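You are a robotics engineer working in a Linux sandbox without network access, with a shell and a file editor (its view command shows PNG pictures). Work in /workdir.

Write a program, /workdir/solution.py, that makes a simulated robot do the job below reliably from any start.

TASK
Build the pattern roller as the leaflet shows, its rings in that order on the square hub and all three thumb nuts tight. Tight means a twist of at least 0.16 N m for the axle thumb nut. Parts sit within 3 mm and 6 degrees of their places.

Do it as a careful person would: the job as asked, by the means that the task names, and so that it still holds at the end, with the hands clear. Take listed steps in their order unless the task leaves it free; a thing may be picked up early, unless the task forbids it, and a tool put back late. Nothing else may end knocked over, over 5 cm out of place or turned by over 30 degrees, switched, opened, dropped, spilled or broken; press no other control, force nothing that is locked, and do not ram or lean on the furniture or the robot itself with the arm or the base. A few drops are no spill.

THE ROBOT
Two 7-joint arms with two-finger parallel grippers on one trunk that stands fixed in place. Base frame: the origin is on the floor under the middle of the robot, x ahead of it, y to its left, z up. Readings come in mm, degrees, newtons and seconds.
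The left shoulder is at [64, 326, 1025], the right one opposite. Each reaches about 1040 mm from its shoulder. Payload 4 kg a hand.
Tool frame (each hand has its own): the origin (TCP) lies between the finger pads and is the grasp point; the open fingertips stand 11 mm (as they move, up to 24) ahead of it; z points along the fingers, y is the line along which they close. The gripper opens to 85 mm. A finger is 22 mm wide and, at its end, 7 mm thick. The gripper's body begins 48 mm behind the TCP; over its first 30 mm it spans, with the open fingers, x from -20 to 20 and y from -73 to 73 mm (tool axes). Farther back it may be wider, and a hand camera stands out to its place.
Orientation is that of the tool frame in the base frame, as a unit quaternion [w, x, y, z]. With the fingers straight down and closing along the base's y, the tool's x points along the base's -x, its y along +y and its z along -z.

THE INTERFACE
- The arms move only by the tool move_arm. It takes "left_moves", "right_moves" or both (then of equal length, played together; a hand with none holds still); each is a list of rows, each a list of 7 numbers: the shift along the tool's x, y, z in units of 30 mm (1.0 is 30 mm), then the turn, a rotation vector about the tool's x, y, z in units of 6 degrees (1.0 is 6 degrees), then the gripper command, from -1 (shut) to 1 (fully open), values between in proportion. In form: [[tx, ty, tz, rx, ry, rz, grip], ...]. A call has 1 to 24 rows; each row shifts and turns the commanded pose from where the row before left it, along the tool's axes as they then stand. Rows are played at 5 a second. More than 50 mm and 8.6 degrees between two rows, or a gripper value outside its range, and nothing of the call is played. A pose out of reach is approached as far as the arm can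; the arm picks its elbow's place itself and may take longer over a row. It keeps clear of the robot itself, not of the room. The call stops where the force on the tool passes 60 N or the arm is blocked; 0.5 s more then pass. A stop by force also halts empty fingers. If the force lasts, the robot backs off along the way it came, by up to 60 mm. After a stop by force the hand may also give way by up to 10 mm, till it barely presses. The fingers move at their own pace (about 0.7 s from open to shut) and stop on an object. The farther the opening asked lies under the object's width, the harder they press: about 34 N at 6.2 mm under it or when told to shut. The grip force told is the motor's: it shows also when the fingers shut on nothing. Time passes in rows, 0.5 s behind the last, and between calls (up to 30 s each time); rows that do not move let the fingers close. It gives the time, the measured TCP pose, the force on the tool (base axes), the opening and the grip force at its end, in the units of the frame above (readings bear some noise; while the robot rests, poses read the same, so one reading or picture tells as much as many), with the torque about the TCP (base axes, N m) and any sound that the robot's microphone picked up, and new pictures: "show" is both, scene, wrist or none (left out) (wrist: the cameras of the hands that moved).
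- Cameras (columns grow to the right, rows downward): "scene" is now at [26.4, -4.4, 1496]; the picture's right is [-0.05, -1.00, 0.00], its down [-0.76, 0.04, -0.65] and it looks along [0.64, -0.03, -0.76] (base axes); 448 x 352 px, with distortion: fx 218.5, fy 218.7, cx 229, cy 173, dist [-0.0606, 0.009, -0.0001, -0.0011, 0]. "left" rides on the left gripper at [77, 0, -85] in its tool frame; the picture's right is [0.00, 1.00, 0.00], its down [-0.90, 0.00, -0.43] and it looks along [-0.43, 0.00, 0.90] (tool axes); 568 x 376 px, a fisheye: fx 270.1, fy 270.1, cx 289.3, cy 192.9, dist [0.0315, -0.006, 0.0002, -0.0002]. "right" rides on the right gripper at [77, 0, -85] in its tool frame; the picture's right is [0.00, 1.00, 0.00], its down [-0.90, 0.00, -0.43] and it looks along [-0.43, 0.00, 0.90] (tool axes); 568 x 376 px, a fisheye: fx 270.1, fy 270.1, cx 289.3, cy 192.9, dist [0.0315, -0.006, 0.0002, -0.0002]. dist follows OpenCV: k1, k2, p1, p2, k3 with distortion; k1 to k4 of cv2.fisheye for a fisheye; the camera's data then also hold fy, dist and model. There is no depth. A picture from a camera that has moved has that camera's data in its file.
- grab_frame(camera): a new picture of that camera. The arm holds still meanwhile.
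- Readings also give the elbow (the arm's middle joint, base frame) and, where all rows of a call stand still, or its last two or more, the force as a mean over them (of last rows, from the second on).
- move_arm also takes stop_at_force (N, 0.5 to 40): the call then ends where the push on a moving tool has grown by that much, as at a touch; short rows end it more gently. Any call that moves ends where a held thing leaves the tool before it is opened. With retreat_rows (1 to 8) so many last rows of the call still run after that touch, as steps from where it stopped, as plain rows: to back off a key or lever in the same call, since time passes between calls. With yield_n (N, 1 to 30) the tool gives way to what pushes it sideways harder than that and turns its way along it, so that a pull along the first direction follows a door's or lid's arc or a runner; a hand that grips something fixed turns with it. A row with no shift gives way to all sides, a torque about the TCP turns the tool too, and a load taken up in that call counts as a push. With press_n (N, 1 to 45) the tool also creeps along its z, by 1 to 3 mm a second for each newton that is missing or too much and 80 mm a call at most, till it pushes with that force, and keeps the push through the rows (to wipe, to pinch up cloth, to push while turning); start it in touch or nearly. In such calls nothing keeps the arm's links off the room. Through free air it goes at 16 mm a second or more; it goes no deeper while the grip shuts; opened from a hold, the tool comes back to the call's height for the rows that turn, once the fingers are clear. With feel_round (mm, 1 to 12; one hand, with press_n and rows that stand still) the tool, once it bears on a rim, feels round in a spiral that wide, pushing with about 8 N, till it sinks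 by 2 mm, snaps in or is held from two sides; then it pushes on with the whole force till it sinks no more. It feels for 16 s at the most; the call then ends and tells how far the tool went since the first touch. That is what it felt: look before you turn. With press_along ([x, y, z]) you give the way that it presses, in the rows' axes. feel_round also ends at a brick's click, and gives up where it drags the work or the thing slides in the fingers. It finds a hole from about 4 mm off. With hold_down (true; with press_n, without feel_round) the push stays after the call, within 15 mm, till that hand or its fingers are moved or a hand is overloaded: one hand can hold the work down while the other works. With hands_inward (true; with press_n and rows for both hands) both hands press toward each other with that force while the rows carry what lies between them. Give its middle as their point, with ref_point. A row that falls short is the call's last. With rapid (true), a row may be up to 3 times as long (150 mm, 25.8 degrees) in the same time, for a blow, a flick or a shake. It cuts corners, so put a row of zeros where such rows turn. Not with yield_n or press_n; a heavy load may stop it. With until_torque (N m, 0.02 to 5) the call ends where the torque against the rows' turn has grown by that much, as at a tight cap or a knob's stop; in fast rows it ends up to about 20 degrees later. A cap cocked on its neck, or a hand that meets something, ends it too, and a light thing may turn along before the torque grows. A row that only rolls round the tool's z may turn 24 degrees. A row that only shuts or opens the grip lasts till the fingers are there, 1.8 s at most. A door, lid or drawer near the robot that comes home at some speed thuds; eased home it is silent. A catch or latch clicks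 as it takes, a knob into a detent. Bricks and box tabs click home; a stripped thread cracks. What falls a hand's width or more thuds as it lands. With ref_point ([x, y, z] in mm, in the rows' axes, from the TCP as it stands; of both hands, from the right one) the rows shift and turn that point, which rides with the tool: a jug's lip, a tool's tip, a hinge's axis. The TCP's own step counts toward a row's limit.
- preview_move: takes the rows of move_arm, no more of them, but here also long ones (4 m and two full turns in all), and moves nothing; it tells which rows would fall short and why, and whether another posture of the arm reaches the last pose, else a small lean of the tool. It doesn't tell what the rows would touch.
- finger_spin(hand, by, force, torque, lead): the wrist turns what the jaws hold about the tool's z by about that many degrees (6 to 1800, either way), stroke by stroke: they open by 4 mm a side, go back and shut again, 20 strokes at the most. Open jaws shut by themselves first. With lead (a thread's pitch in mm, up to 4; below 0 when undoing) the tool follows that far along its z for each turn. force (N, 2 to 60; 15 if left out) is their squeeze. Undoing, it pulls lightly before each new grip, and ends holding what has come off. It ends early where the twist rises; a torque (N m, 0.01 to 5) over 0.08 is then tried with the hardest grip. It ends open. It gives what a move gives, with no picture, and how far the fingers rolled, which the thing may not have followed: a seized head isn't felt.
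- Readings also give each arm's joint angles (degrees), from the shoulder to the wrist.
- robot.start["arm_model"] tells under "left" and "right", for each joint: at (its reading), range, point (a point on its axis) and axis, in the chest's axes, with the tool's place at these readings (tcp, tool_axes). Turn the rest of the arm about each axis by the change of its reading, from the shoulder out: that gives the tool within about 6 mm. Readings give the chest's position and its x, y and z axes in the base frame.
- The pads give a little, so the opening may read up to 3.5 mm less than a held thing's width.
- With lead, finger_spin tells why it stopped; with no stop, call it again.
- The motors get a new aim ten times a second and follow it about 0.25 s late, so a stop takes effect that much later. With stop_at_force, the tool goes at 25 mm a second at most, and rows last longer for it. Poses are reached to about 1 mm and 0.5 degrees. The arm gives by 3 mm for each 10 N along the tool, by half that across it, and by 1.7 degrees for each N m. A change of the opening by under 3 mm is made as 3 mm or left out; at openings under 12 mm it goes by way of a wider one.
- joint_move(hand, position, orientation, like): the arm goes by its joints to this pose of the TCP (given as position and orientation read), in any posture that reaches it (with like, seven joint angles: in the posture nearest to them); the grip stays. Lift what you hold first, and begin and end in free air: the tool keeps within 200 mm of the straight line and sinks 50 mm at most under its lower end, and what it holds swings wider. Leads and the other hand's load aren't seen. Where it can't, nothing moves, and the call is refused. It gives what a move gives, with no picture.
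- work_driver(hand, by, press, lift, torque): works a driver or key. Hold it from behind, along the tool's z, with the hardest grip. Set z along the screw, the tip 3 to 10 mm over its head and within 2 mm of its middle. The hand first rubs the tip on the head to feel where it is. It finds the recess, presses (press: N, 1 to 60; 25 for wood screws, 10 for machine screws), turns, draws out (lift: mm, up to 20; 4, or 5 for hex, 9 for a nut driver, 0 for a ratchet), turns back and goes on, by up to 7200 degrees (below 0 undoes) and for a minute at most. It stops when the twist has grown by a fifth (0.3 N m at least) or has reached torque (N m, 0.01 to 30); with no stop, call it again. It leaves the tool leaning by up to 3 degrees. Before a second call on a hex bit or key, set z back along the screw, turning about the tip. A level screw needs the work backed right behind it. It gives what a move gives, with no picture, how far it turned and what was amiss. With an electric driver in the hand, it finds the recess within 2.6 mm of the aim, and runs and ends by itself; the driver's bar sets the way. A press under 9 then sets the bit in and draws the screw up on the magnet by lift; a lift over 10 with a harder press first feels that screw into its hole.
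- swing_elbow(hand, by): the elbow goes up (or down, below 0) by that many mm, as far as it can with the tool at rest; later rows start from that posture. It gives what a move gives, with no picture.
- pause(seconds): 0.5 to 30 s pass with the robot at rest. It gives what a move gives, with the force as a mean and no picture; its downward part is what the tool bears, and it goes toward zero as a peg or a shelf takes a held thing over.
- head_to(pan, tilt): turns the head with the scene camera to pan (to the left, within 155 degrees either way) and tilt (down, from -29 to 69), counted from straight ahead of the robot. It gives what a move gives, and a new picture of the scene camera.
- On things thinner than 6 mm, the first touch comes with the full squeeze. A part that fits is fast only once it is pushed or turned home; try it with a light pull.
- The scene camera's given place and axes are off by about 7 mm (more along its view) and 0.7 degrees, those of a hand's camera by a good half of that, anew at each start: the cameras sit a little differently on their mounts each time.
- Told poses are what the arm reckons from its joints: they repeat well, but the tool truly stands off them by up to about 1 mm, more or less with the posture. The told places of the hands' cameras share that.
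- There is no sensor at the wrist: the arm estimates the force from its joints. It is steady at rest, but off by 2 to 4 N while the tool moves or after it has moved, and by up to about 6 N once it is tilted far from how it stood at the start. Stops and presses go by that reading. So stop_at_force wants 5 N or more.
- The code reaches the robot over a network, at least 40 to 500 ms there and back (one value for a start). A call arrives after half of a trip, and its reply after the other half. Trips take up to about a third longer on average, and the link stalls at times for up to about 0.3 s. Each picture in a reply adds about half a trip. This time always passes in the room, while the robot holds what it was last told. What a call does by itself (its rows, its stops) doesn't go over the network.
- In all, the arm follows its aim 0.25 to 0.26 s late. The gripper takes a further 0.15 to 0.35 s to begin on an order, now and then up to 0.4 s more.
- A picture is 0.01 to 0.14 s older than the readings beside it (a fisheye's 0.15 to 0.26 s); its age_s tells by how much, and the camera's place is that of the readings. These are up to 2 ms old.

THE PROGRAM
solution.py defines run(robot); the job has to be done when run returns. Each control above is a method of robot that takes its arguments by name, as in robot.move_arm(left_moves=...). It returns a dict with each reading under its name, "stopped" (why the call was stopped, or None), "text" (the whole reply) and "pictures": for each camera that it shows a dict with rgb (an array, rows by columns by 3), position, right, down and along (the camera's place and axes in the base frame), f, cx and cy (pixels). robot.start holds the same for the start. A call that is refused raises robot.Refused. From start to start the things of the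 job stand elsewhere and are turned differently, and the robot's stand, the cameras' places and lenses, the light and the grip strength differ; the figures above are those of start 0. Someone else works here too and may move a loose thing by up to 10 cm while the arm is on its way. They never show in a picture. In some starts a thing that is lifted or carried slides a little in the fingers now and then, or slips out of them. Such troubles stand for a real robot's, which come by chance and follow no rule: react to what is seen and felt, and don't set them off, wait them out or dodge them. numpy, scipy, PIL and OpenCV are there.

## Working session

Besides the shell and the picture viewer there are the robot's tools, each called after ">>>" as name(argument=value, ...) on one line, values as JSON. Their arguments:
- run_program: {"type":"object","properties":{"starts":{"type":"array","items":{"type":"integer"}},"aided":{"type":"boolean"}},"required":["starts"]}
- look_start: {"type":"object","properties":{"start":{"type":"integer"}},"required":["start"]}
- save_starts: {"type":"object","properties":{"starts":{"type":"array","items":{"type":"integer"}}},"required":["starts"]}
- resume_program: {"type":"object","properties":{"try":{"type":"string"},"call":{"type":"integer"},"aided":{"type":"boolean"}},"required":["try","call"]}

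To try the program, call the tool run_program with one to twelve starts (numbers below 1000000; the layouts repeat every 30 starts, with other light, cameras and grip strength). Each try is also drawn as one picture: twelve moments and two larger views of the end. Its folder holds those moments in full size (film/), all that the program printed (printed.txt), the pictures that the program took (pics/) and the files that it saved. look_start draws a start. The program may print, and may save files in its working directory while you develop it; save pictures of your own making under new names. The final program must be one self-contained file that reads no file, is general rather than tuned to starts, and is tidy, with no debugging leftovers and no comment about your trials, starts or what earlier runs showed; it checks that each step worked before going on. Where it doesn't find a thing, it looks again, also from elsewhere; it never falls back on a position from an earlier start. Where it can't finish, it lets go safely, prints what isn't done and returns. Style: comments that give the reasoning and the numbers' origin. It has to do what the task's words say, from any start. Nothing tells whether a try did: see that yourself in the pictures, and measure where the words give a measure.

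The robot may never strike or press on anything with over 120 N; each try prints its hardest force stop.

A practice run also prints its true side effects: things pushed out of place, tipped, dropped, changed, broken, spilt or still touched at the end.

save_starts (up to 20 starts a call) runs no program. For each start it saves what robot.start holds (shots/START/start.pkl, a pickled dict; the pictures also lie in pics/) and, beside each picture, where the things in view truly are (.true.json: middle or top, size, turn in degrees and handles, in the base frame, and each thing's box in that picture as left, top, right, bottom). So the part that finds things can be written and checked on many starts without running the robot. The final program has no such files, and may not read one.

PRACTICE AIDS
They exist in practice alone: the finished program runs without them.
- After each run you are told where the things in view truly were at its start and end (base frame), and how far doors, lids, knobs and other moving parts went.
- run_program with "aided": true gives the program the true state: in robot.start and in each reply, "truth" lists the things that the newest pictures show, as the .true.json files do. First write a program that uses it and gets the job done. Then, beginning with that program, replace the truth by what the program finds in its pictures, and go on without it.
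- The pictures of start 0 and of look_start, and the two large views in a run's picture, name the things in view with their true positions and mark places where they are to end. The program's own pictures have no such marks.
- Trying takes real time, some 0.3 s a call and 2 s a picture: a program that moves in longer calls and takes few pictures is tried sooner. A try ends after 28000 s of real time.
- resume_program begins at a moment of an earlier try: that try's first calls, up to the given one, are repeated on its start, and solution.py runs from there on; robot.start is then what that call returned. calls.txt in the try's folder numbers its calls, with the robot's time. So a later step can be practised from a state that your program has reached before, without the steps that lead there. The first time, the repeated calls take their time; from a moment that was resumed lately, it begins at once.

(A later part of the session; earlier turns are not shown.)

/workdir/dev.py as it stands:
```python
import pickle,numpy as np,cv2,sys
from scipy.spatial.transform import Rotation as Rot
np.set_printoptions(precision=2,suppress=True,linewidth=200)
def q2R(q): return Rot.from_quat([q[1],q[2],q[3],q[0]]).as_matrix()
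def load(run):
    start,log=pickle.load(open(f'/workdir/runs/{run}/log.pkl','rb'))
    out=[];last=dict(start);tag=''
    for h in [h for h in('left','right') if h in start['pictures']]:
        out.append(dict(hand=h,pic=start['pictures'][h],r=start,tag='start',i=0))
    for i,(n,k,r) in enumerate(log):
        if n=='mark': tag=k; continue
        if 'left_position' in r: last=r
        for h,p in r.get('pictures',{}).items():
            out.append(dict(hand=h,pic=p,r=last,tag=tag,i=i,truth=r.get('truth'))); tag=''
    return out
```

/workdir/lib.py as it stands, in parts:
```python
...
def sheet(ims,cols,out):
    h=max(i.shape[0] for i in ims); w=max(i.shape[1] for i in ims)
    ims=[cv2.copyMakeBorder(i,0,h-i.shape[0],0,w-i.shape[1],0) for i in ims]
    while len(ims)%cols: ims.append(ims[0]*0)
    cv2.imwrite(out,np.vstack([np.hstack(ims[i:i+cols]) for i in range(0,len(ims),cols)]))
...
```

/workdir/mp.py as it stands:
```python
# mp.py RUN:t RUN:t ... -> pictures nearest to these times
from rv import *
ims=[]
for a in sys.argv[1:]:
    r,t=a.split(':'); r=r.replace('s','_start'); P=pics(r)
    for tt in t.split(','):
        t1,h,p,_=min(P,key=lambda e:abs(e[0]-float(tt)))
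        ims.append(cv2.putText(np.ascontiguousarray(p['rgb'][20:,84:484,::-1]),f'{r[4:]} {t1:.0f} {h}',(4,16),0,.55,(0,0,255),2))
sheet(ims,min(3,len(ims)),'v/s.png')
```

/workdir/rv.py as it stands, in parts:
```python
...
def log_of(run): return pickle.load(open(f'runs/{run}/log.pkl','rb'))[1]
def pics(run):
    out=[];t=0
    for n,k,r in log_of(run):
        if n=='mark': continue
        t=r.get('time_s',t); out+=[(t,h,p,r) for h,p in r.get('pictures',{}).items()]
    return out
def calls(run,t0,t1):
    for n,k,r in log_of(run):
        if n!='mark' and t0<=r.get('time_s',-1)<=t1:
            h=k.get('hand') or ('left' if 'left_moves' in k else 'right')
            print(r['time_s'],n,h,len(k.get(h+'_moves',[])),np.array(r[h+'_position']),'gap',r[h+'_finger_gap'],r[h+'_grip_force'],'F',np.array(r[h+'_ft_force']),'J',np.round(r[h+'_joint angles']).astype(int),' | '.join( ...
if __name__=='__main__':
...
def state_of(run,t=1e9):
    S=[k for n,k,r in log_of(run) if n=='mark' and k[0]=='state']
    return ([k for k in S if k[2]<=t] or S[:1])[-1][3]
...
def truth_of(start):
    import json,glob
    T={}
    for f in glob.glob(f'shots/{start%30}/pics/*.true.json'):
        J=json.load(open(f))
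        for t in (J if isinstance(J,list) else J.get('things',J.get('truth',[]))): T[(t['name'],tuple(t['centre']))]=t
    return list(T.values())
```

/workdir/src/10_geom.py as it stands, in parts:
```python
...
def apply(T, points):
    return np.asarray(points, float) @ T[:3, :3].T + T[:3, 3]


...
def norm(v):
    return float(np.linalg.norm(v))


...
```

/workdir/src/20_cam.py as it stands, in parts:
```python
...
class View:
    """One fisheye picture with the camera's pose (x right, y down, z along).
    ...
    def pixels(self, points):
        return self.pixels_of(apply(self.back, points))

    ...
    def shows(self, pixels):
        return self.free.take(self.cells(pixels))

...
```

```bash
cd /workdir && for s in 24 27; do echo == $s; sed -n '/STEP fit the nut/,$p' runs/025_start$s/notes.txt | cut -c1-170 | head -90; done
```

```text
== 24
638 STEP fit the nut on the foam axle at 118.5 mm
638  plan nut right cost 0.2 at [ 632. -349.  755.] tilt 0 pick az2/l24 put az28/l24
642   look nut s0.94 moved 1.1 0.2
645   look nut s0.73 moved 1.5 1.7
649   grip True gap 27.4 40.8N F[ 0.3 -0.7 -2.2] 
655   hand s0.70 [-0.5  0.1 -0.9] [ 0.  -1.1  0. ]
655   frame s0.71 [-0.6  0.1  0.9] 59.0
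660   lower h118.9/118.5 off[0. 0.] F[ 1.  -2.1  0. ] stopped in row 1
664   frame s0.77 [ 0.8  0.3 -0.2] 59.2
664   confirm 0.75 0.99 dz 0.3 yaw 0.0
664 STEP fit the nut on the ring axle at 118.5 mm
664  plan nut right cost 1.3 at [ 535. -199.  754.] tilt 43 pick az80/l-7s10 put az27/l35
669   look nut s0.89 moved 2.3 2.8
671   look nut s0.86 moved 2.0 1.8
675   grip True gap 28.1 40.6N F[ 0.3 -1.5  0.6] 
681   hand s0.76 [-0.6  0.2 -0.8] [ 0.   0.1 -0. ]
681   frame s0.84 [-0.4  0.1 -0.3] 59.1
685   lower h121.4/118.5 off[0. 0.] F[ 0.4 -1.7  0.5] stopped in row 1
690   frame s0.73 [ 0.9 -0.7 -0.7] 59.8
690   confirm 0.78 0.96 dz 1.6 yaw 0.0
690 STEP fit the nut on the tie post at 118.5 mm
690  plan nut right cost 1.7 at [ 520. -323.  754.] tilt 39 pick az51/l59s18 put az43/l24
694   look nut s0.65 moved 1.0 4.6
697   look nut s0.80 moved 3.3 12.3
697  plan nut right cost 2.1 at [ 519. -323.  752.] tilt 28 pick az60/l55s19 put az37/l35
700   look nut s0.85 moved 1.9 27.7
700  plan nut right cost 1.2 at [ 517. -323.  752.] tilt 0 pick az0/l24 put az19/l24
705   look nut s0.66 moved 1.1 0.0
708   look nut s0.35 moved 1.1 0.0
708 TROUBLE the nut is no longer where it was
760 stock 0.59 nut74
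760  plan nut right cost 1.4 at [ 520. -323.  754.] tilt 37 pick az56/l58s18 put az25/l24
774   look nut s0.67 moved 3.0 2.1
777   look nut s0.76 moved 3.1 12.6
777  plan nut right cost 2.2 at [ 518. -323.  752.] tilt 26 pick az60/l64s18 put az32/l45
779   look nut s0.80 moved 0.8 3.3
782   look nut s0.81 moved 2.6 2.8
786   grip True gap 9.2 40.9N F[-0.1  2.   0.4] 
788 TROUBLE the fingers didn't get round the nut
843 stock 0.63 nut72
843  plan nut right cost 1.2 at [ 519. -316.  753.] tilt 13 pick az-78/l24s-13 put az43/l24
860   look nut s0.36 moved 3.4 13.4
860 TROUBLE the nut is no longer where it was
913 stock 0.62 nut69
913  plan nut right cost 1.3 at [ 518. -316.  752.] tilt 13 pick az-72/l27s-13 put az31/l24
933   look nut s0.36 moved 3.0 13.3
933 TROUBLE the nut is no longer where it was
985 stock 0.61 nut71
985  plan nut right cost 1.2 at [ 518. -316.  752.] tilt 13 pick az-73/l27s-13 put az32/l24
1001   look nut s0.35 moved 3.3 13.2
1001 TROUBLE the nut is no longer where it was
1055 stock 0.61 nut70
1055  plan nut right cost 1.2 at [ 519. -315.  753.] tilt 12 pick az-81/l24s-12 put az26/l24
1071   look nut s0.35 moved 3.6 12.5
1071 TROUBLE the nut is no longer where it was
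1124 stock 0.58 nut64
1124  plan nut right cost 1.0 at [ 519. -316.  753.] tilt 9 pick az-67/l26s-9 put az21/l24
1142   look nut s0.37 moved 4.0 9.3
1142 TROUBLE the nut is no longer where it was
Stopped: the nut is no longer where it was. Not done: fit the nut on the tie post at 118.5 mm; tighten the three nuts; set the handle square
== 27
709 STEP fit the nut on the foam axle at 118.5 mm
709  plan nut right cost 0.3 at [ 694. -228.  755.] tilt 0 pick az16/l24 put az27/l24
713   look nut s0.95 moved 1.2 0.0
716   look nut s0.80 moved 0.5 0.0
720   grip True gap 28.1 45.1N F[-0.7  0.7  0.7] 
726   hand s0.70 [ 0.2  0.1 -0.2] [ 0.  -0.6  0. ]
726   frame s0.69 [-0.1  0.5 -0.4] 56.8
730   lower h128.2/118.5 off[0. 0.] F[-1.5  0.3  0.8] stopped in row 8
730   hand s0.61 [-0.1  0.2 -0.6] [ 0.  -0.3  0. ]
735   lower h127.8/118.5 off[0.9 0. ] F[-1.8  0.4  0. ] stopped in row 7
739   lower h127.5/118.5 off[0.5 0.8] F[-1.5 -0.7  0.4] stopped in row 7
742   lower h126.5/118.5 off[-0.4  0.8] F[-1.1  1.  -0.8] stopped in row 8
746   lower h119.4/118.5 off[-0.9  0. ] F[-0.8 -0.8  4. ] 
751   frame s0.72 [ 0.7 -0.8  0.7] 57.5
751   confirm 0.77 0.99 dz -0.7 yaw 0.0
751 STEP fit the nut on the ring axle at 118.5 mm
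751  plan nut right cost 1.0 at [ 514. -160.  755.] tilt 0 pick az78/l24 put az42/l24
756   look nut s0.66 moved 1.4 0.3
758   look nut s0.77 moved 0.9 0.0
762   grip True gap 27.7 44.1N F[-0.9  0.1  0.1] 
768   hand s0.74 [-0.1  0.2 -0.4] [ 0.  -1.7  0. ]
768   frame s0.75 [-1.3  1.  -0.4] 56.9
773   lower h119.1/118.5 off[0. 0.] F[-3.2 -1.   0.9] stopped in row 1
778   frame s0.69 [ 1.5 -1.5  1. ] 58.2
778   confirm 0.79 0.99 dz 1.2 yaw 0.0
778 STEP fit the nut on the tie post at 118.5 mm
778  plan nut right cost 0.7 at [ 530. -354.  747.] tilt 0 pick az-75/l24 put az42/l24
783   look nut s0.37 moved 1.3 0.5
783 TROUBLE the nut is no longer where it was
827 stock 0.53 nut69
827  plan nut right cost 0.7 at [ 530. -355.  747.] tilt 0 pick az-74/l24 put az41/l24
842   look nut s0.35 moved 0.8 0.0
842 TROUBLE the nut is no longer where it was
886 stock 0.58
886 TROUBLE the nut wasn't found
947 stock 0.53 nut62
947  plan nut right cost 0.7 at [ 530. -354.  747.] tilt 0 pick az-75/l24 put az40/l24
966   look nut s0.38 moved 0.7 0.0
966 TROUBLE the nut is no longer where it was
1017 stock 0.58 nut63
1017  plan nut right cost 0.7 at [ 530. -355.  747.] tilt 0 pick az-76/l24 put az39/l24
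1036   look nut s0.36 moved 0.8 0.0
1036 TROUBLE the nut is no longer where it was
1088 stock 0.60 nut52
1088  plan nut right cost 0.9 at [ 532. -346.  753.] tilt 0 pick az-90/l24 put az41/l24
1107   look nut s0.13 moved 2.0 0.0
1107 TROUBLE the nut is no longer where it was
1159 stock 0.54 nut63
1159  plan nut right cost 0.7 at [ 531. -354.  747.] tilt 0 pick az-75/l24 put az30/l24
1177   look nut s0.36 moved 1.7 0.5
1177 TROUBLE the nut is no longer where it was
Stopped: the nut is no longer where it was. Not done: fit the nut on the tie post at 118.5 mm; tighten the three nuts; set the handle square
```

```bash
cd /workdir && rm -f v/s.png; python3 mp.py 025s24:694,697,700,708,782,860 025s27:783,842,1107; cat lib.py; python3 -c "
from rv import *
for s in (24,27):
  print([ (t['name'],t['centre'],t.get('size')) for t in truth_of(s) if 'nut' in t['name']])
"
```

```text
import glob,pickle,sys
for _f in [f[13:-3] for f in sorted(glob.glob('/workdir/src/[0-9]*.py'))]: exec(compile(open(f'/workdir/src/{_f}.py').read(),_f,'exec'))
from dev import load,q2R
def overlay(view,items,scale=4,pad=14,box=None,res=False):
    pts=[edge_points(view,s,r,c) for s,r,c in items]
    allp=np.vstack([p[1] for p in pts]+[np.zeros((0,2))])
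    if box is None:
        if len(allp)==0: allp=np.array([[284,188.]])
        x0,y0=np.maximum(allp.min(0)-pad,0).astype(int); x1,y1=(allp.max(0)+pad).astype(int)
    else: x0,y0,x1,y1=box
    im=view.rgb[y0:y1,x0:x1,::-1].astype(np.uint8)
    if scale>20: scale=scale/max(im.shape[:2])
    im=cv2.resize(im,None,fx=scale,fy=scale,interpolation=cv2.INTER_CUBIC)
    for p in allp: cv2.circle(im,tuple(np.round(((p-[x0,y0]+.5)*scale-.5)*16).astype(int)),int(12),(255,255,0),-1,cv2.LINE_AA,4)
    return im
def sheet(ims,cols,out):
    h=max(i.shape[0] for i in ims); w=max(i.shape[1] for i in ims)
    ims=[cv2.copyMakeBorder(i,0,h-i.shape[0],0,w-i.shape[1],0) for i in ims]
    while len(ims)%cols: ims.append(ims[0]*0)
    cv2.imwrite(out,np.vstack([np.hstack(ims[i:i+cols]) for i in range(0,len(ims),cols)]))
NAME={'patt':'frame','squa':'hub','leaf':'leaf','ring':'spacer','flow':'flower','flan':'bush','foam':'foam','tie ':'sleeve','roll':'handle','top ':'plate','axle':'nut'}
def survey_of(run):
    E=[e for e in load(run) if e['tag']!='start']; out={}
    for h in('left','right'): out[h]=[View(e['pic'],e['r'][h+'_finger_gap'],np.eye(4)) for e in E if e['hand']==h][:7]
    T={}
    for e in E[:14]:
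        for t in e.get('truth') or []: T[(t['name'],tuple(t['centre']))]=dict(t,kind=NAME.get(t['name'][:4]))
    return out,list(T.values())
def runs(p): return sorted((d[5:] for d in glob.glob(f'runs/{p}_start*')),key=lambda d:int(d.split('start')[1]))
def calibrated(run):
    V,T=survey_of(run); X,P=pickle.load(open(f'runs/{run}/cal.pkl','rb'))
    for h in V:
        for v,(p,w) in zip(V[h],P[h]): v.remount(inv(v.told)@p); v.white=w
    return V['left']+V['right'],T
def mosaic(views,z=748):
    A=[from_above(v,z) for v in views]; W=[]
    x,y=np.meshgrid(MAP_CORNER[0]+np.arange(MAP_SIZE[0]),MAP_CORNER[1]+np.arange(MAP_SIZE[1]),indexing='ij')
    for v,(rgb,ok) in zip(views,A): W.append(ok/(1e3+(x-v.eye[0])**2+(y-v.eye[1])**2))
    k=np.argmax(W,0); return np.take_along_axis(np.array([a[0] for a in A]),k[None,...,None],0)[0][...,::-1].astype(np.uint8).copy()
[('axle thumb nut', [633.0, -347.0, 755.0], [28.0, 28.0, 14.0]), ('axle thumb nut', [520.0, -323.0, 750.0], [28.0, 28.0, 14.0])]
[('axle thumb nut', [694.0, -228.0, 755.0], [28.0, 28.0, 14.0]), ('axle thumb nut', [514.0, -160.0, 755.0], [28.0, 28.0, 14.0])]
```

View /workdir/v/s.png

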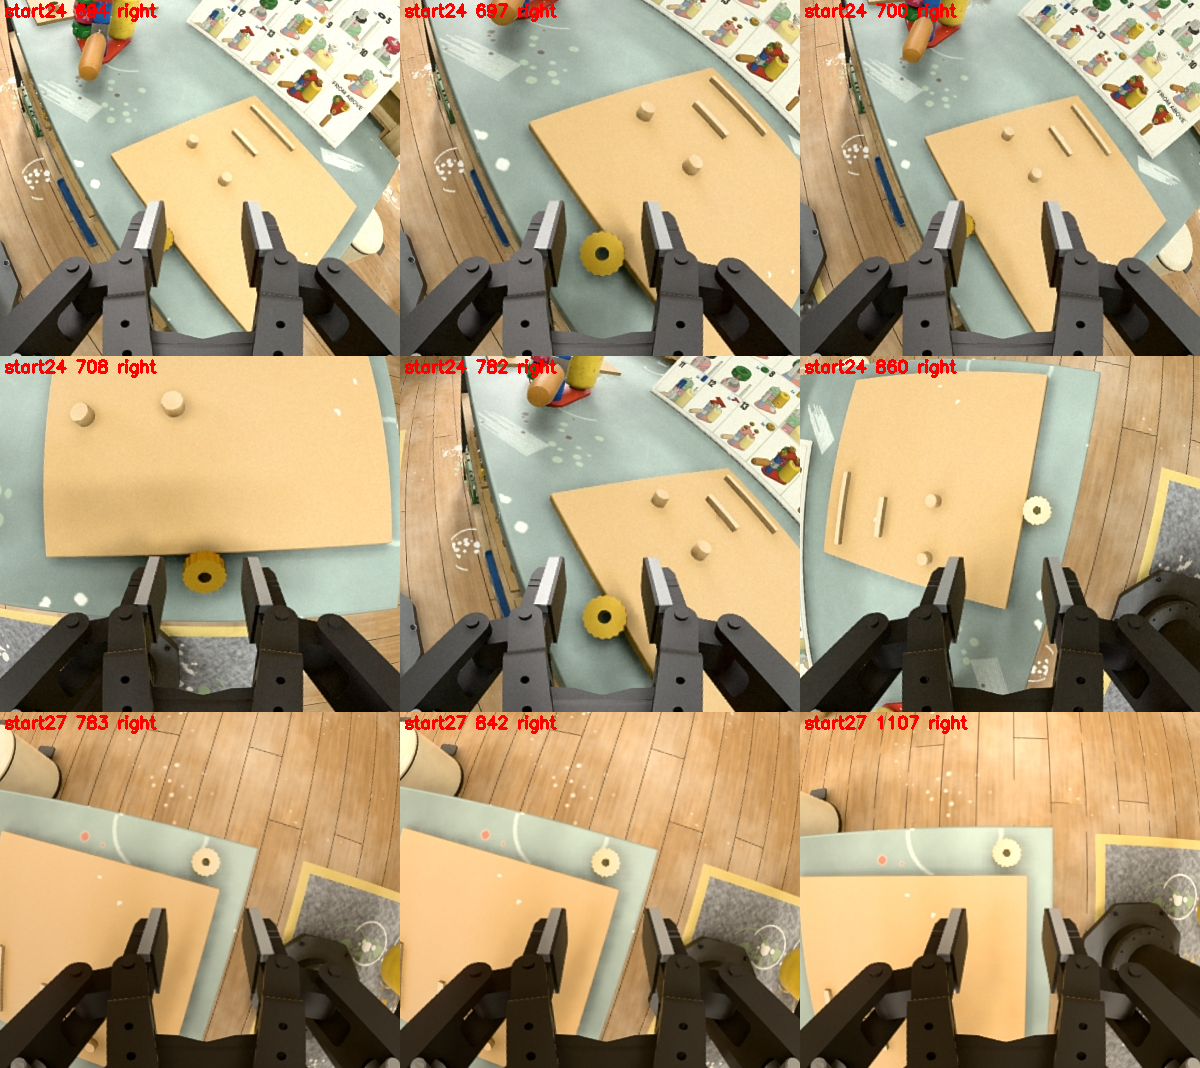

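```bash
cd /workdir && for s in 1 6; do echo == $s; sed -n '/STEP fit the nut/,$p' runs/025_start$s/notes.txt | cut -c1-190 | head -80; done; echo == 4;  sed -n '/STEP fit the foam/,$p' runs/025_start4/notes.txt | cut -c1-170 | head -30
```

```text
== 1
569 STEP fit the nut on the foam axle at 118.5 mm
569  plan nut right cost 0.5 at [ 638. -339.  755.] tilt 0 pick az-2/l24 put az30/l24
573   look nut s0.96 moved 1.0 0.0
576   look nut s0.66 moved 0.4 0.0
580   grip True gap 27.6 44.3N F[-1.2  2.   0.7] 
581 TROUBLE the right arm was stopped: stopped in row 2 (right hand): the held thing left the tool; the commanded pose is now the measured one
627 stock 0.61 nut72 nut69 nut63
627  plan nut right cost 0.5 at [ 619. -265.  755.] tilt 0 pick az4/l24 put az48/l24
644   look nut s0.95 moved 1.2 0.4
646   look nut s0.71 moved 1.1 1.4
650   grip True gap 27.9 44.1N F[-1.2  0.5  2.2] 
656   hand s0.70 [ 0.8  0.3 -0.7] [ 0.1 -0.8  0. ]
656   frame s0.69 [-0.9 -0.6  0.1] 60.1
661   lower h126.3/118.5 off[0. 0.] F[-2.   0.2  1. ] stopped in row 9
661   hand s0.75 [-0.5  0.   0.2] [ 0.  -0.8  0. ]
664   lower h126.8/118.5 off[0.9 0. ] F[-0.7 -0.4  0.8] stopped in row 8
668   lower h126.6/118.5 off[0.5 0.8] F[-0.4  0.4  1.1] stopped in row 8
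671   lower h126.6/118.5 off[-0.4  0.8] F[-1.9  0.2  0.7] stopped in row 8
675   lower h118.3/118.5 off[-0.9  0. ] F[-0.5  0.2  1.2] 
679   frame s0.79 [-0.1  0.2 -0.2] 60.4
679   confirm 0.72 0.99 dz -0.4 yaw 0.0
679 STEP fit the nut on the ring axle at 118.5 mm
679  plan nut right cost 1.0 at [ 638. -340.  755.] tilt 0 pick az-1/l24 put az45/l24
684   look nut s0.94 moved 0.7 0.1
686   look nut s0.70 moved 0.4 1.8
690   grip True gap 27.3 43.6N F[-0.7  1.5 -1.3] 
697   hand s0.72 [ 0.3  0.4 -0.9] [ 0.1 -1.7  0. ]
697   frame s0.72 [ 0.8 -0.5 -0.2] 60.6
701   lower h125.3/118.5 off[0. 0.] F[0.4 0.3 1.6] stopped in row 8
701   hand s0.70 [ 0.2  0.  -0.1] [-0.  -0.5  0. ]
705   lower h126.4/118.5 off[0.9 0. ] F[-2.8  0.5  3.9] stopped in row 6
708   lower h126.9/118.5 off[0.5 0.8] F[0.  1.7 2. ] stopped in row 8
711   lower h126.6/118.5 off[-0.4  0.8] F[-0.9  0.6  1.5] stopped in row 5
715   lower h118.4/118.5 off[-0.9  0. ] F[-1.   1.9  1.7] 
720   frame s0.78 [-0.2  0.1 -0. ] 60.6
720   confirm 0.72 0.99 dz 2.2 yaw 0.0
720 STEP fit the nut on the tie post at 118.5 mm
720  plan nut left cost 1.1 at [ 513. -101.  754.] tilt 37 pick az3/l60s9 put az-32/l24
741   look nut s0.81 moved 1.2 11.3
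741  plan nut left cost 1.3 at [ 513. -100.  752.] tilt 26 pick az5/l49s6 put az-32/l24
753   look nut s0.79 moved 0.9 6.4
756   look nut s0.58 moved 1.5 9.2
756  plan nut right cost 0.5 at [ 514. -100.  754.] tilt 10 pick az68/l27s10 put az45/l24
765   look nut s0.71 moved 1.8 9.9
765  plan nut right cost 0.4 at [ 512. -101.  755.] tilt 0 pick az-0/l24 put az22/l24
769   look nut s0.66 moved 0.4 0.0
771   look nut s0.40 moved 1.0 2.0
771 TROUBLE the nut is no longer where it was
818 stock 0.59 nut64
818  plan nut left cost 1.1 at [ 513. -101.  754.] tilt 39 pick az4/l62s9 put az-21/l24
842   look nut s0.82 moved 1.3 12.7
842  plan nut left cost 1.3 at [513. -99. 752.] tilt 26 pick az6/l49s7 put az-21/l24
854   look nut s0.78 moved 0.6 7.0
857   look nut s0.46 moved 1.2 6.4
857 TROUBLE the nut is no longer where it was
912 stock 0.56 nut58
912  plan nut left cost 1.4 at [ 514. -101.  755.] tilt 46 pick az-7/l58 put az-24/l12
933   look nut s0.68 moved 1.4 4.3
936   look nut s0.71 moved 3.6 11.3
936  plan nut left cost 1.1 at [ 514. -100.  753.] tilt 33 pick az-3/l57 put az-22/l24
938   look nut s0.78 moved 0.8 9.8
938  plan nut left cost 1.3 at [ 513. -100.  752.] tilt 23 pick az-5/l58 put az-39/l35
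948   look nut s0.80 moved 0.9 0.9
950   look nut s0.64 moved 1.1 2.0
954   grip True gap 27.3 44.0N F[-1.4  0.3  1.9] 
960   hand s0.59 [ 3.5  0.2 -5.8] [ 0.1 15.7  0. ]
960   frame s0.73 [-0.6 -0.2 -0.3] 60.7
965   lower h123.1/118.5 off[0. 0.] F[ 0.3 -1.5  1.9] stopped in row 1
968   frame s0.72 [ 0.2  0.4 -0.5] 60.4
968   confirm 0.34 0.00 dz -4.8 yaw 0.0
968 TROUBLE the nut isn't seen at its seat
1020 stock 0.59 nut67
1020  plan nut right cost 0.1 at [743.   8. 747.] tilt 0 pick az26/l24 put az45/l24
1038   look nut s0.84 moved 1.9 0.7
1040   look nut s0.72 moved 3.2 0.0
1044   grip True gap 27.6 43.7N F[-0.7  0.1  0.2] 
1048   hand s0.56 [-1.7  0.1  0.3] [ 0.  -9.4  0. ]
1048   frame s0.81 [-1.3 -0.5 -0.3] 60.4
1053   lower h128.8/118.5 off[0. 0.] F[-2.1 -2.5  1. ] stopped in row 8
1053   hand s0.61 [ 0.1  0.2 -8.9] [0.1 0.3 0. ]
== 6
618 STEP fit the nut on the foam axle at 118.5 mm
618  plan nut right cost 0.2 at [ 623. -447.  755.] tilt 0 pick az-10/l24 put az32/l24
622   look nut s0.96 moved 1.3 0.0
624   look nut s0.83 moved 0.6 2.5
628   grip True gap 27.4 36.5N F[1.2 0.4 1.2] 
635   hand s0.61 [ 0.1  0.2 -5. ] [  0.  -10.8   0. ]
635   frame s0.68 [-0.   0.5 -0.2] 62.2
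640   lower h124.4/118.5 off[0. 0.] F[-1.9  0.8  0.6] stopped in row 9
640   hand s0.52 [ 1.9 -0.   0.4] [-0.   9.4 -0. ]
644   lower h124.1/118.5 off[0.9 0. ] F[-0.6  0.5  1.8] stopped in row 8
648   lower h124.1/118.5 off[0.5 0.8] F[-0.6 -0.2  0.2] stopped in row 8
651   lower h124.1/118.5 off[-0.4  0.8] F[-0.2  0.5  0.9] stopped in row 8
654   lower h124.3/118.5 off[-0.9  0. ] F[0.2 1.5 1.3] stopped in row 8
657   lower h124.0/118.5 off[-0.5 -0.8] F[0.8 0.5 0.6] stopped in row 8
660   lower h124.0/118.5 off[ 0.5 -0.8] F[0.2 1.2 0.4] stopped in row 8
664   lower h123.9/118.5 off[1.8 0. ] F[-2.   0.4 10. ] 
666   lower h123.8/118.5 off[1.6 0.9] F[-1.  -1.4 13.6] 
669   lower h123.6/118.5 off[0.9 1.6] F[-0.9 -3.5 15.5] 
672   lower h123.7/118.5 off[0.  1.8] F[ 0.1 -2.1 17.3] 
674   lower h123.5/118.5 off[-0.9  1.6] F[ 0.9  0.1 19.2] 
678 TROUBLE the right arm fell short
719 stock 0.62 nut75 nut72
719  plan nut right cost 0.2 at [ 617. -365.  755.] tilt 0 pick az2/l24 put az32/l24
736   look nut s0.93 moved 1.8 0.0
738   look nut s0.77 moved 0.5 0.7
742   grip True gap 27.4 37.5N F[0.7 1.1 0.7] 
748   hand s0.69 [ 0.3 -0.  -0.9] [-0.  -0.9 -0. ]
748   frame s0.68 [-0.3  0.2  0.4] 62.4
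752   lower h127.0/118.5 off[0. 0.] F[ 0.3  0.3 -0.5] stopped in row 8
752   hand s0.60 [ 0.  -0.1 -1. ] [-0.  -0.5 -0. ]
755   lower h126.3/118.5 off[0.9 0. ] F[-0.3  0.7  0.4] stopped in row 7
758   lower h126.2/118.5 off[0.5 0.8] F[-1.8  0.8  0.8] stopped in row 7
761   lower h126.2/118.5 off[-0.4  0.8] F[-1.9 -0.1  0.9] stopped in row 7
764   lower h125.9/118.5 off[-0.9  0. ] F[-1.8  0.3  1. ] stopped in row 7
768   lower h117.7/118.5 off[-0.5 -0.8] F[-0.1  1.7  4. ] 
772   frame s0.76 [ 1.  -0.4  0.6] 62.7
772   confirm 0.71 0.99 dz -1.4 yaw 0.0
772 STEP fit the nut on the ring axle at 118.5 mm
772  plan nut right cost 1.4 at [ 787. -437.  755.] tilt 0 pick az1/l24 put az33/l24
776   look nut s0.91 moved 1.0 0.0
778   look nut s0.79 moved 0.7 3.5
782   grip True gap 28.1 37.0N F[0.4 1.  2.4] 
789   hand s0.67 [ 0.8 -0.1 -1.9] [-0.  0. -0.]
789   frame s0.74 [-0.1 -0.2 -1.1] 62.8
793   lower h126.2/118.5 off[0. 0.] F[-0.1  1.5  0.7] stopped in row 9
793   hand s0.65 [-0.2  0.1 -0.6] [ 0.  -0.3  0. ]
796   lower h126.9/118.5 off[0.9 0. ] F[0.7 0.5 2.5] stopped in row 6
799   lower h126.8/118.5 off[0.5 0.8] F[-0.3 -0.7  1.9] stopped in row 6
802   lower h125.5/118.5 off[-0.4  0.8] F[ 0.9  0.  -0.1] stopped in row 7
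806   lower h118.6/118.5 off[-0.9  0. ] F[0.9 0.6 3. ] 
810   frame s0.72 [-0.  -0.3  0.4] 63.1
810   confirm 0.74 0.99 dz 2.2 yaw 0.0
810 STEP fit the nut on the tie post at 118.5 mm
810 TROUBLE the nut wasn't found
860 stock 0.59
860 TROUBLE the nut wasn't found
918 stock 0.62
918 TROUBLE the nut wasn't found
974 stock 0.61
974 TROUBLE the nut wasn't found
1030 stock 0.57
1030 TROUBLE the nut wasn't found
1087 stock 0.63
1087 TROUBLE the nut wasn't found
1144 stock 0.57
1144 TROUBLE the nut wasn't found
Stopped: the nut wasn't found. Not done: fit the nut on the tie post at 118.5 mm; tighten the three nuts; set the handle square
== 4
508 STEP fit the foam on the foam axle at 13 mm
508  plan foam left cost 1.8 at [783. 360. 790.] tilt 0 pick az0/l12 put az-15/l12
515   look foam s0.90 moved 3.0 5.2
518   look foam s0.65 moved 5.8 4.9
518  plan foam left cost 1.8 at [782. 359. 790.] tilt 0 pick az3/l12 put az-14/l12
521   look foam s0.91 moved 3.9 5.0
524   look foam s0.50 moved 5.7 5.0
524  plan foam left cost 1.8 at [782. 359. 790.] tilt 0 pick az0/l12 put az-18/l12
528   look foam s0.91 moved 4.1 5.3
528  plan foam left cost 1.5 at [786. 360. 792.] tilt 5 pick az3/l17 put az-14/l12
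531   look foam s0.89 moved 5.8 5.3
531 TROUBLE the foam doesn't keep still
574 stock 0.60 sle79 pla81 han70 nut86 nut80 nut79 foa65 bus62
574  plan foam left cost 2.0 at [783. 360. 790.] tilt 0 pick az4/l12 put az-12/l12
605   look foam s0.91 moved 3.0 4.8
607   look foam s0.47 moved 5.3 4.8
607 TROUBLE the foam is no longer where it was
660 stock 0.66 sle81 pla84 han73 nut83 nut82 nut80 foa69 bus65
660  plan foam left cost 1.8 at [783. 360. 790.] tilt 0 pick az6/l12 put az-24/l12
686   look foam s0.92 moved 2.4 4.4
689   look foam s0.66 moved 5.6 4.2
689  plan foam left cost 1.8 at [782. 359. 790.] tilt 0 pick az-3/l12 put az-21/l12
692   look foam s0.91 moved 4.9 5.3
692  plan foam left cost 1.5 at [785. 361. 792.] tilt 5 pick az11/l17 put az-22/l12
696   look foam s0.91 moved 5.1 0.6
696  plan foam left cost 1.6 at [786. 361. 792.] tilt 5 pick az2/l16 put az-16/l12
700   look foam s0.90 moved 6.1 5.0
700 TROUBLE the foam doesn't keep still
751 stock 0.61 sle78 pla82 han72 nut84 nut80 nut80 foa61 bus57
751  plan foam left cost 1.8 at [783. 360. 790.] tilt 0 pick az0/l12 put az-21/l12
```

```bash
cd /workdir && cat > zoom.py <<'E'
# zoom.py RUNsS:t,t ... [box=x0,y0,x1,y1] -> enlarged crops
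from rv import *
box=(210,190,370,340); ims=[]; sc=2.5
for a in sys.argv[1:]:
    if a.startswith('box='): box=tuple(map(int,a[4:].split(','))); sc=400/(box[2]-box[0]); continue
    r,t=a.split(':'); r=r.replace('s','_start'); P=pics(r)
    for tt in t.split(','):
        t1,h,p,_=min(P,key=lambda e:abs(e[0]-float(tt)))
        im=cv2.resize(np.ascontiguousarray(p['rgb'][box[1]:box[3],box[0]:box[2],::-1]),None,fx=sc,fy=sc,interpolation=cv2.INTER_CUBIC)
        ims.append(cv2.putText(im,f'{r[4:]} {t1:.0f} {h}',(4,16),0,.55,(0,0,255),2))
sheet(ims,min(4,len(ims)),'v/s.png')
E
rm -f v/s.png; python3 zoom.py 025s1:950,960,968,1048,1053 025s6:624,635,640,748,752 025s24:655,681; python3 rv.py 025_start6 655 680 q >/dev/null; python3 zoom.py 025s1:950,960,968,1048,1053 025s6:624,635,640,748,752 025s24:655,681;  python3 -c "
from rv import *
calls('025_start6',628,682)" | cut -c1-250
```

```text
628.8 move_arm right 2 [ 621.9 -447.3  793.5] gap 27.4 36.6 F [ 0.9  0.7 -1.1] J [-15  42  -4 106   8   9  -4] 
634.3 move_arm right 24 [652.5  46.7 905.7] gap 27.4 36.4 F [ 1.1 -0.2 -0.7] J [28 45 -9 72 11 40 -8] 
635.1 move_arm right 1 [652.5  46.5 905.3] gap 27.4 36.9 F [ 1.1 -0.3 -0.7] J [28 45 -9 72 11 40 -8] 
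637.1 move_arm right 2 [649.8  46.1 904.5] gap 27.4 36.7 F [-1.6  0.9 -1.6] J [ 28  40  -7  86  13  19 -11] 
639.6 move_arm right 12 [649.   45.4 894.9] gap 27.4 36.8 F [-1.9  0.8  0.6] J [ 29  41  -6  88  13  17 -12] stopped in row 9 (right hand): the force on the tool changed by as much as was asked; the commanded pose now lies on the row's line, as far a
642.4 move_arm right 3 [653.8  47.6 899.1] gap 27.4 36.4 F [-0.5  1.1 -0.2] J [28 45 -9 74 11 37 -8] 
644.5 move_arm right 9 [653.5  47.9 894.7] gap 27.4 36.8 F [-0.6  0.5  1.8] J [ 27  45 -10  74  12  36  -8] stopped in row 8 (right hand): the force on the tool changed by as much as was asked; the commanded pose now lies on the row's line, as far al
645.5 move_arm right 2 [652.5  48.  898.8] gap 27.4 36.8 F [-0.4 -0.2 -1.1] J [ 27  45 -10  74  12  37  -8] 
647.7 move_arm right 9 [653.2  48.9 894.7] gap 27.4 36.9 F [-0.6 -0.2  0.2] J [27 45 -9 74 11 36 -8] stopped in row 8 (right hand): the force on the tool changed by as much as was asked; the commanded pose now lies on the row's line, as far along as 
648.7 move_arm right 2 [651.7  48.5 898.9] gap 27.4 36.4 F [-1.   0.2 -0.8] J [28 45 -9 74 11 37 -9] 
650.8 move_arm right 9 [651.5  48.7 894.7] gap 27.4 36.5 F [-0.2  0.5  0.9] J [ 27  45 -10  74  11  36  -8] stopped in row 8 (right hand): the force on the tool changed by as much as was asked; the commanded pose now lies on the row's line, as far al
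651.7 move_arm right 2 [651.9  47.5 898.9] gap 27.4 36.5 F [1.3 1.4 0. ] J [ 27  45 -10  74  11  37  -8] 
653.8 move_arm right 9 [651.3  47.8 894.9] gap 27.4 36.7 F [0.2 1.5 1.3] J [28 45 -9 74 12 36 -9] stopped in row 8 (right hand): the force on the tool changed by as much as was asked; the commanded pose now lies on the row's line, as far along as the
654.8 move_arm right 2 [651.3  46.6 899. ] gap 27.4 37.1 F [ 1.4  1.5 -0.5] J [ 27  44 -10  74  11  37  -8] 
657.0 move_arm right 9 [652.8  47.1 894.6] gap 27.4 37.1 F [0.8 0.5 0.6] J [27 45 -9 74 11 36 -8] stopped in row 8 (right hand): the force on the tool changed by as much as was asked; the commanded pose now lies on the row's line, as far along as the
657.9 move_arm right 2 [652.5  47.1 899.2] gap 27.4 36.8 F [ 0.4  1.1 -1.2] J [ 27  45 -10  74  11  37  -7] 
660.1 move_arm right 9 [653.3  46.  894.6] gap 27.4 36.8 F [0.2 1.2 0.4] J [28 45 -9 74 12 36 -8] stopped in row 8 (right hand): the force on the tool changed by as much as was asked; the commanded pose now lies on the row's line, as far along as the
661.1 move_arm right 2 [653.6  48.7 899. ] gap 27.4 36.9 F [-0.3  0.4 -0.9] J [ 27  45 -10  74  11  37  -8] 
663.5 move_arm right 9 [655.1  47.7 894.5] gap 27.4 37.2 F [-2.   0.4 10. ] J [28 45 -9 74 11 36 -8] 
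664.4 move_arm right 2 [654.6  47.9 894.4] gap 27.4 37.2 F [1.  1.6 4.7] J [28 45 -9 73 11 37 -8] 
666.2 move_arm right 6 [654.6  48.1 894.4] gap 27.4 36.9 F [-1.  -1.4 13.6] J [28 45 -9 74 11 37 -8] 
667.2 move_arm right 2 [654.6  48.1 894.4] gap 27.4 37.3 F [ 1.6 -0.9  7.4] J [28 45 -9 74 11 36 -8] 
669.0 move_arm right 6 [654.   49.4 894.2] gap 27.4 36.7 F [-0.9 -3.5 15.5] J [28 45 -9 74 11 36 -8] 
669.9 move_arm right 2 [653.   50.1 894.3] gap 27.4 36.7 F [ 3.5 -0.3  8.4] J [28 45 -9 74 11 36 -8] 
671.7 move_arm right 6 [652.9  50.4 894.3] gap 27.4 36.7 F [ 0.1 -2.1 17.3] J [28 45 -9 73 11 37 -8] 
672.7 move_arm right 2 [652.6  50.5 894.3] gap 27.4 37.2 F [ 4.   1.  11.3] J [28 45 -9 74 11 36 -8] 
674.5 move_arm right 6 [651.6  50.  894.1] gap 27.0 36.9 F [ 0.9  0.1 19.2] J [28 45 -9 74 11 36 -8] 
676.5 move_arm right 1 [651.3  49.8 894.1] gap 38.0 0.1 F [-0.5  1.6 -0.6] J [28 45 -9 75 11 35 -8] heard: thud
677.5 move_arm right 2 [645.4  48.6 894.2] gap 38.0 0.0 F [ 1.2  0.3 -0.2] J [ 28  45 -10  74  11  38  -8] 
678.2 move_arm left 1 [545.  329.1 968.8] gap 36.9 0.0 F [-0.5  0.3  0.7] J [ -5  12  -6 117   4  20  -4] 
679.0 move_arm right 1 [645.5  48.5 894.3] gap 38.0 0.1 F [ 1.1  0.4 -0.3] J [ 28  45 -10  74  11  38  -8] 
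679.8 move_arm right 1 [646.1  48.2 908.5] gap 38.0 0.1 F [1.4 0.9 0. ] J [ 27  44 -10  73  10  40  -7] heard: thud, thud
```

View /workdir/v/s.png

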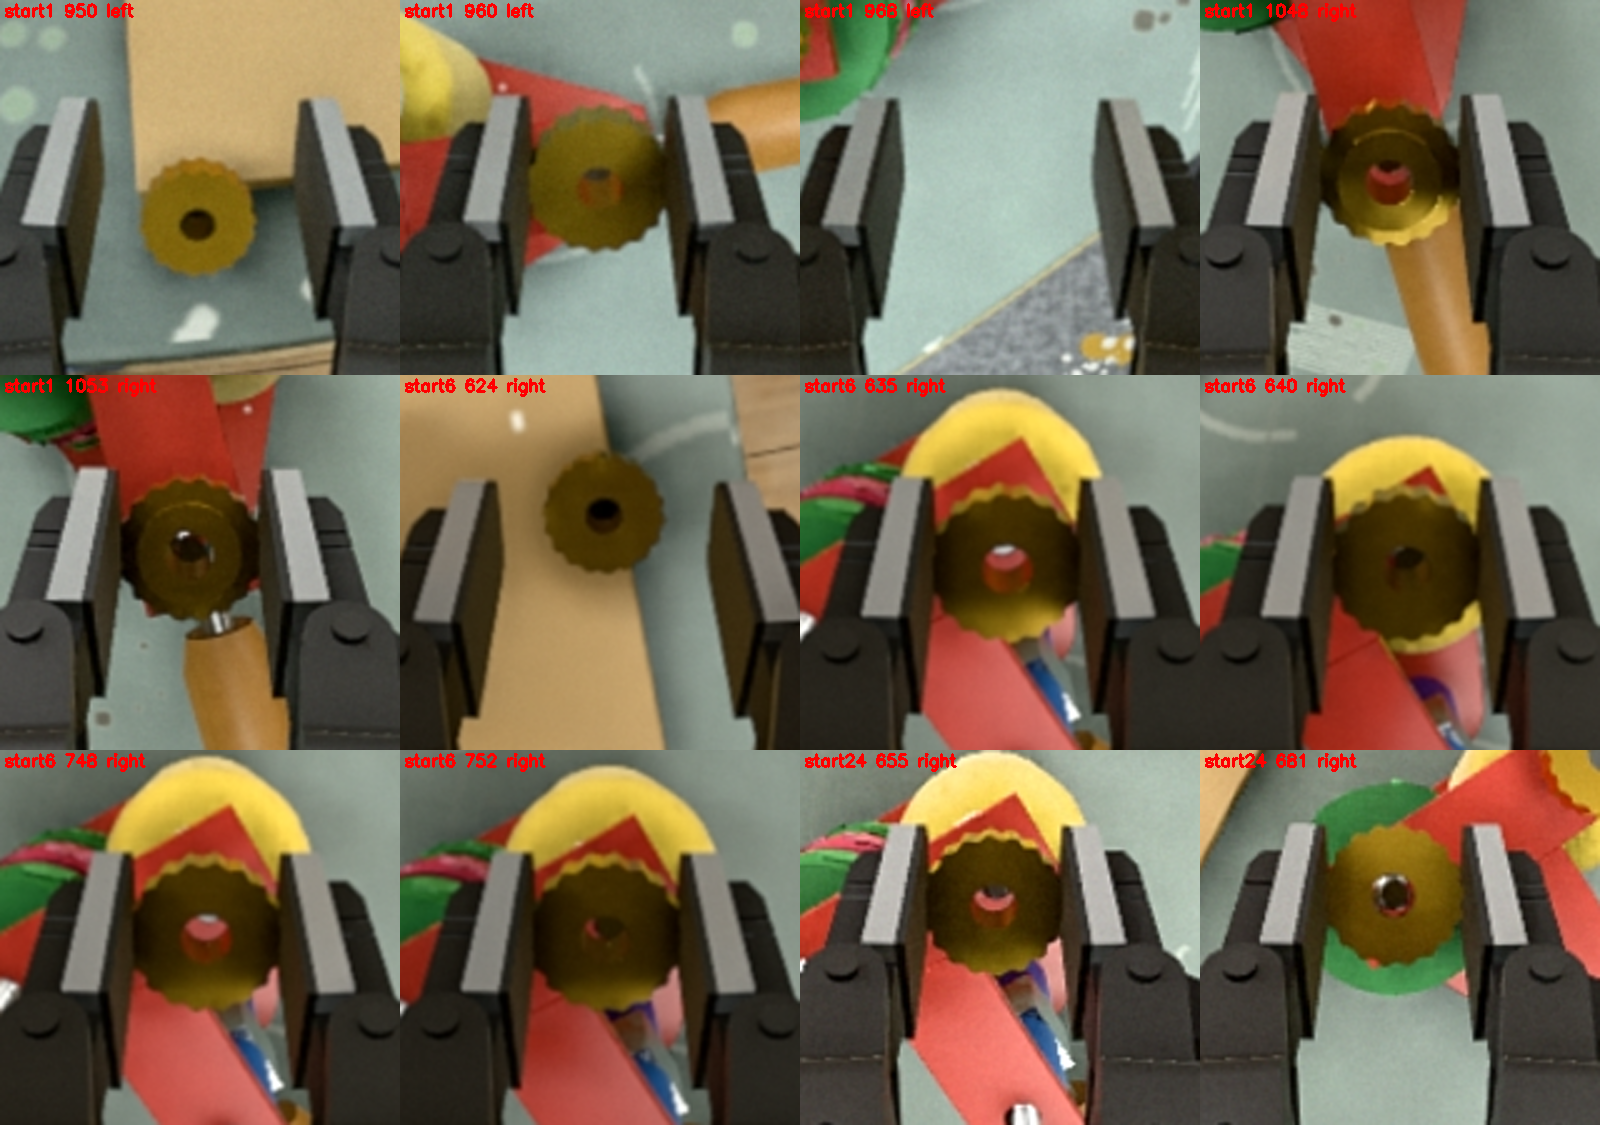

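```bash
cd /workdir && cat > nz.py <<'E'
from rv import *
# crops round nuts in pictures with low view angles
ims=[]
for run in ['025_start7','025_start16','025_start20','025_start1']:
    S=state_of(run); L=[]
    t_end=[k[2] for n,k,r in log_of(run) if n=='mark' and k[0]=='state' and k[1]==2]
    for t,h,p,r in pics(run):
        St=state_of(run,t)
        tg=[apply(q,[0,0,7]) for n,q in St['loose'] if n=='nut']+[apply(St['frame']@q,[0,0,7-7.5*(t>1e9)]) for n,q in St['fitted'] if n=='nut']
        m,w=St['arms'][h=='right'][:2]
        v=None
        for c in tg:
            d=np.array(p['position'])-c; el=np.degrees(np.arcsin(d[2]/norm(d)))
            if el<50 and norm(d)<230:
                v=v or View(p,r[h+'_finger_gap'],m); px=v.pixels(c)
                if v.shows(px[None])[0] and 30<px[0]<538 and 30<px[1]<346: L.append((norm(d)/np.cos(np.radians(el)),t,h,px,p,el))
    for d,t,h,px,p,el in sorted(L,key=lambda e:e[0])[:4]:
        x,y=px.astype(int); im=cv2.resize(np.ascontiguousarray(p['rgb'][y-30:y+30,x-30:x+30,::-1]),None,fx=5,fy=5,interpolation=cv2.INTER_CUBIC)
        ims.append(cv2.putText(im,f'{run[4:]} {t:.0f} el{el:.0f}',(4,16),0,.55,(0,0,255),2))
sheet(ims,4,'v/s.png')
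E
rm -f v/s.png; python3 nz.py; ls runs/025_start7/film | head -20
```

```text
00_0s.png
01_43s.png
02_99s.png
03_144s.png
04_183s.png
05_258s.png
06_323s.png
07_446s.png
08_556s.png
09_902s.png
10_1139s.png
11_1301s.png
```

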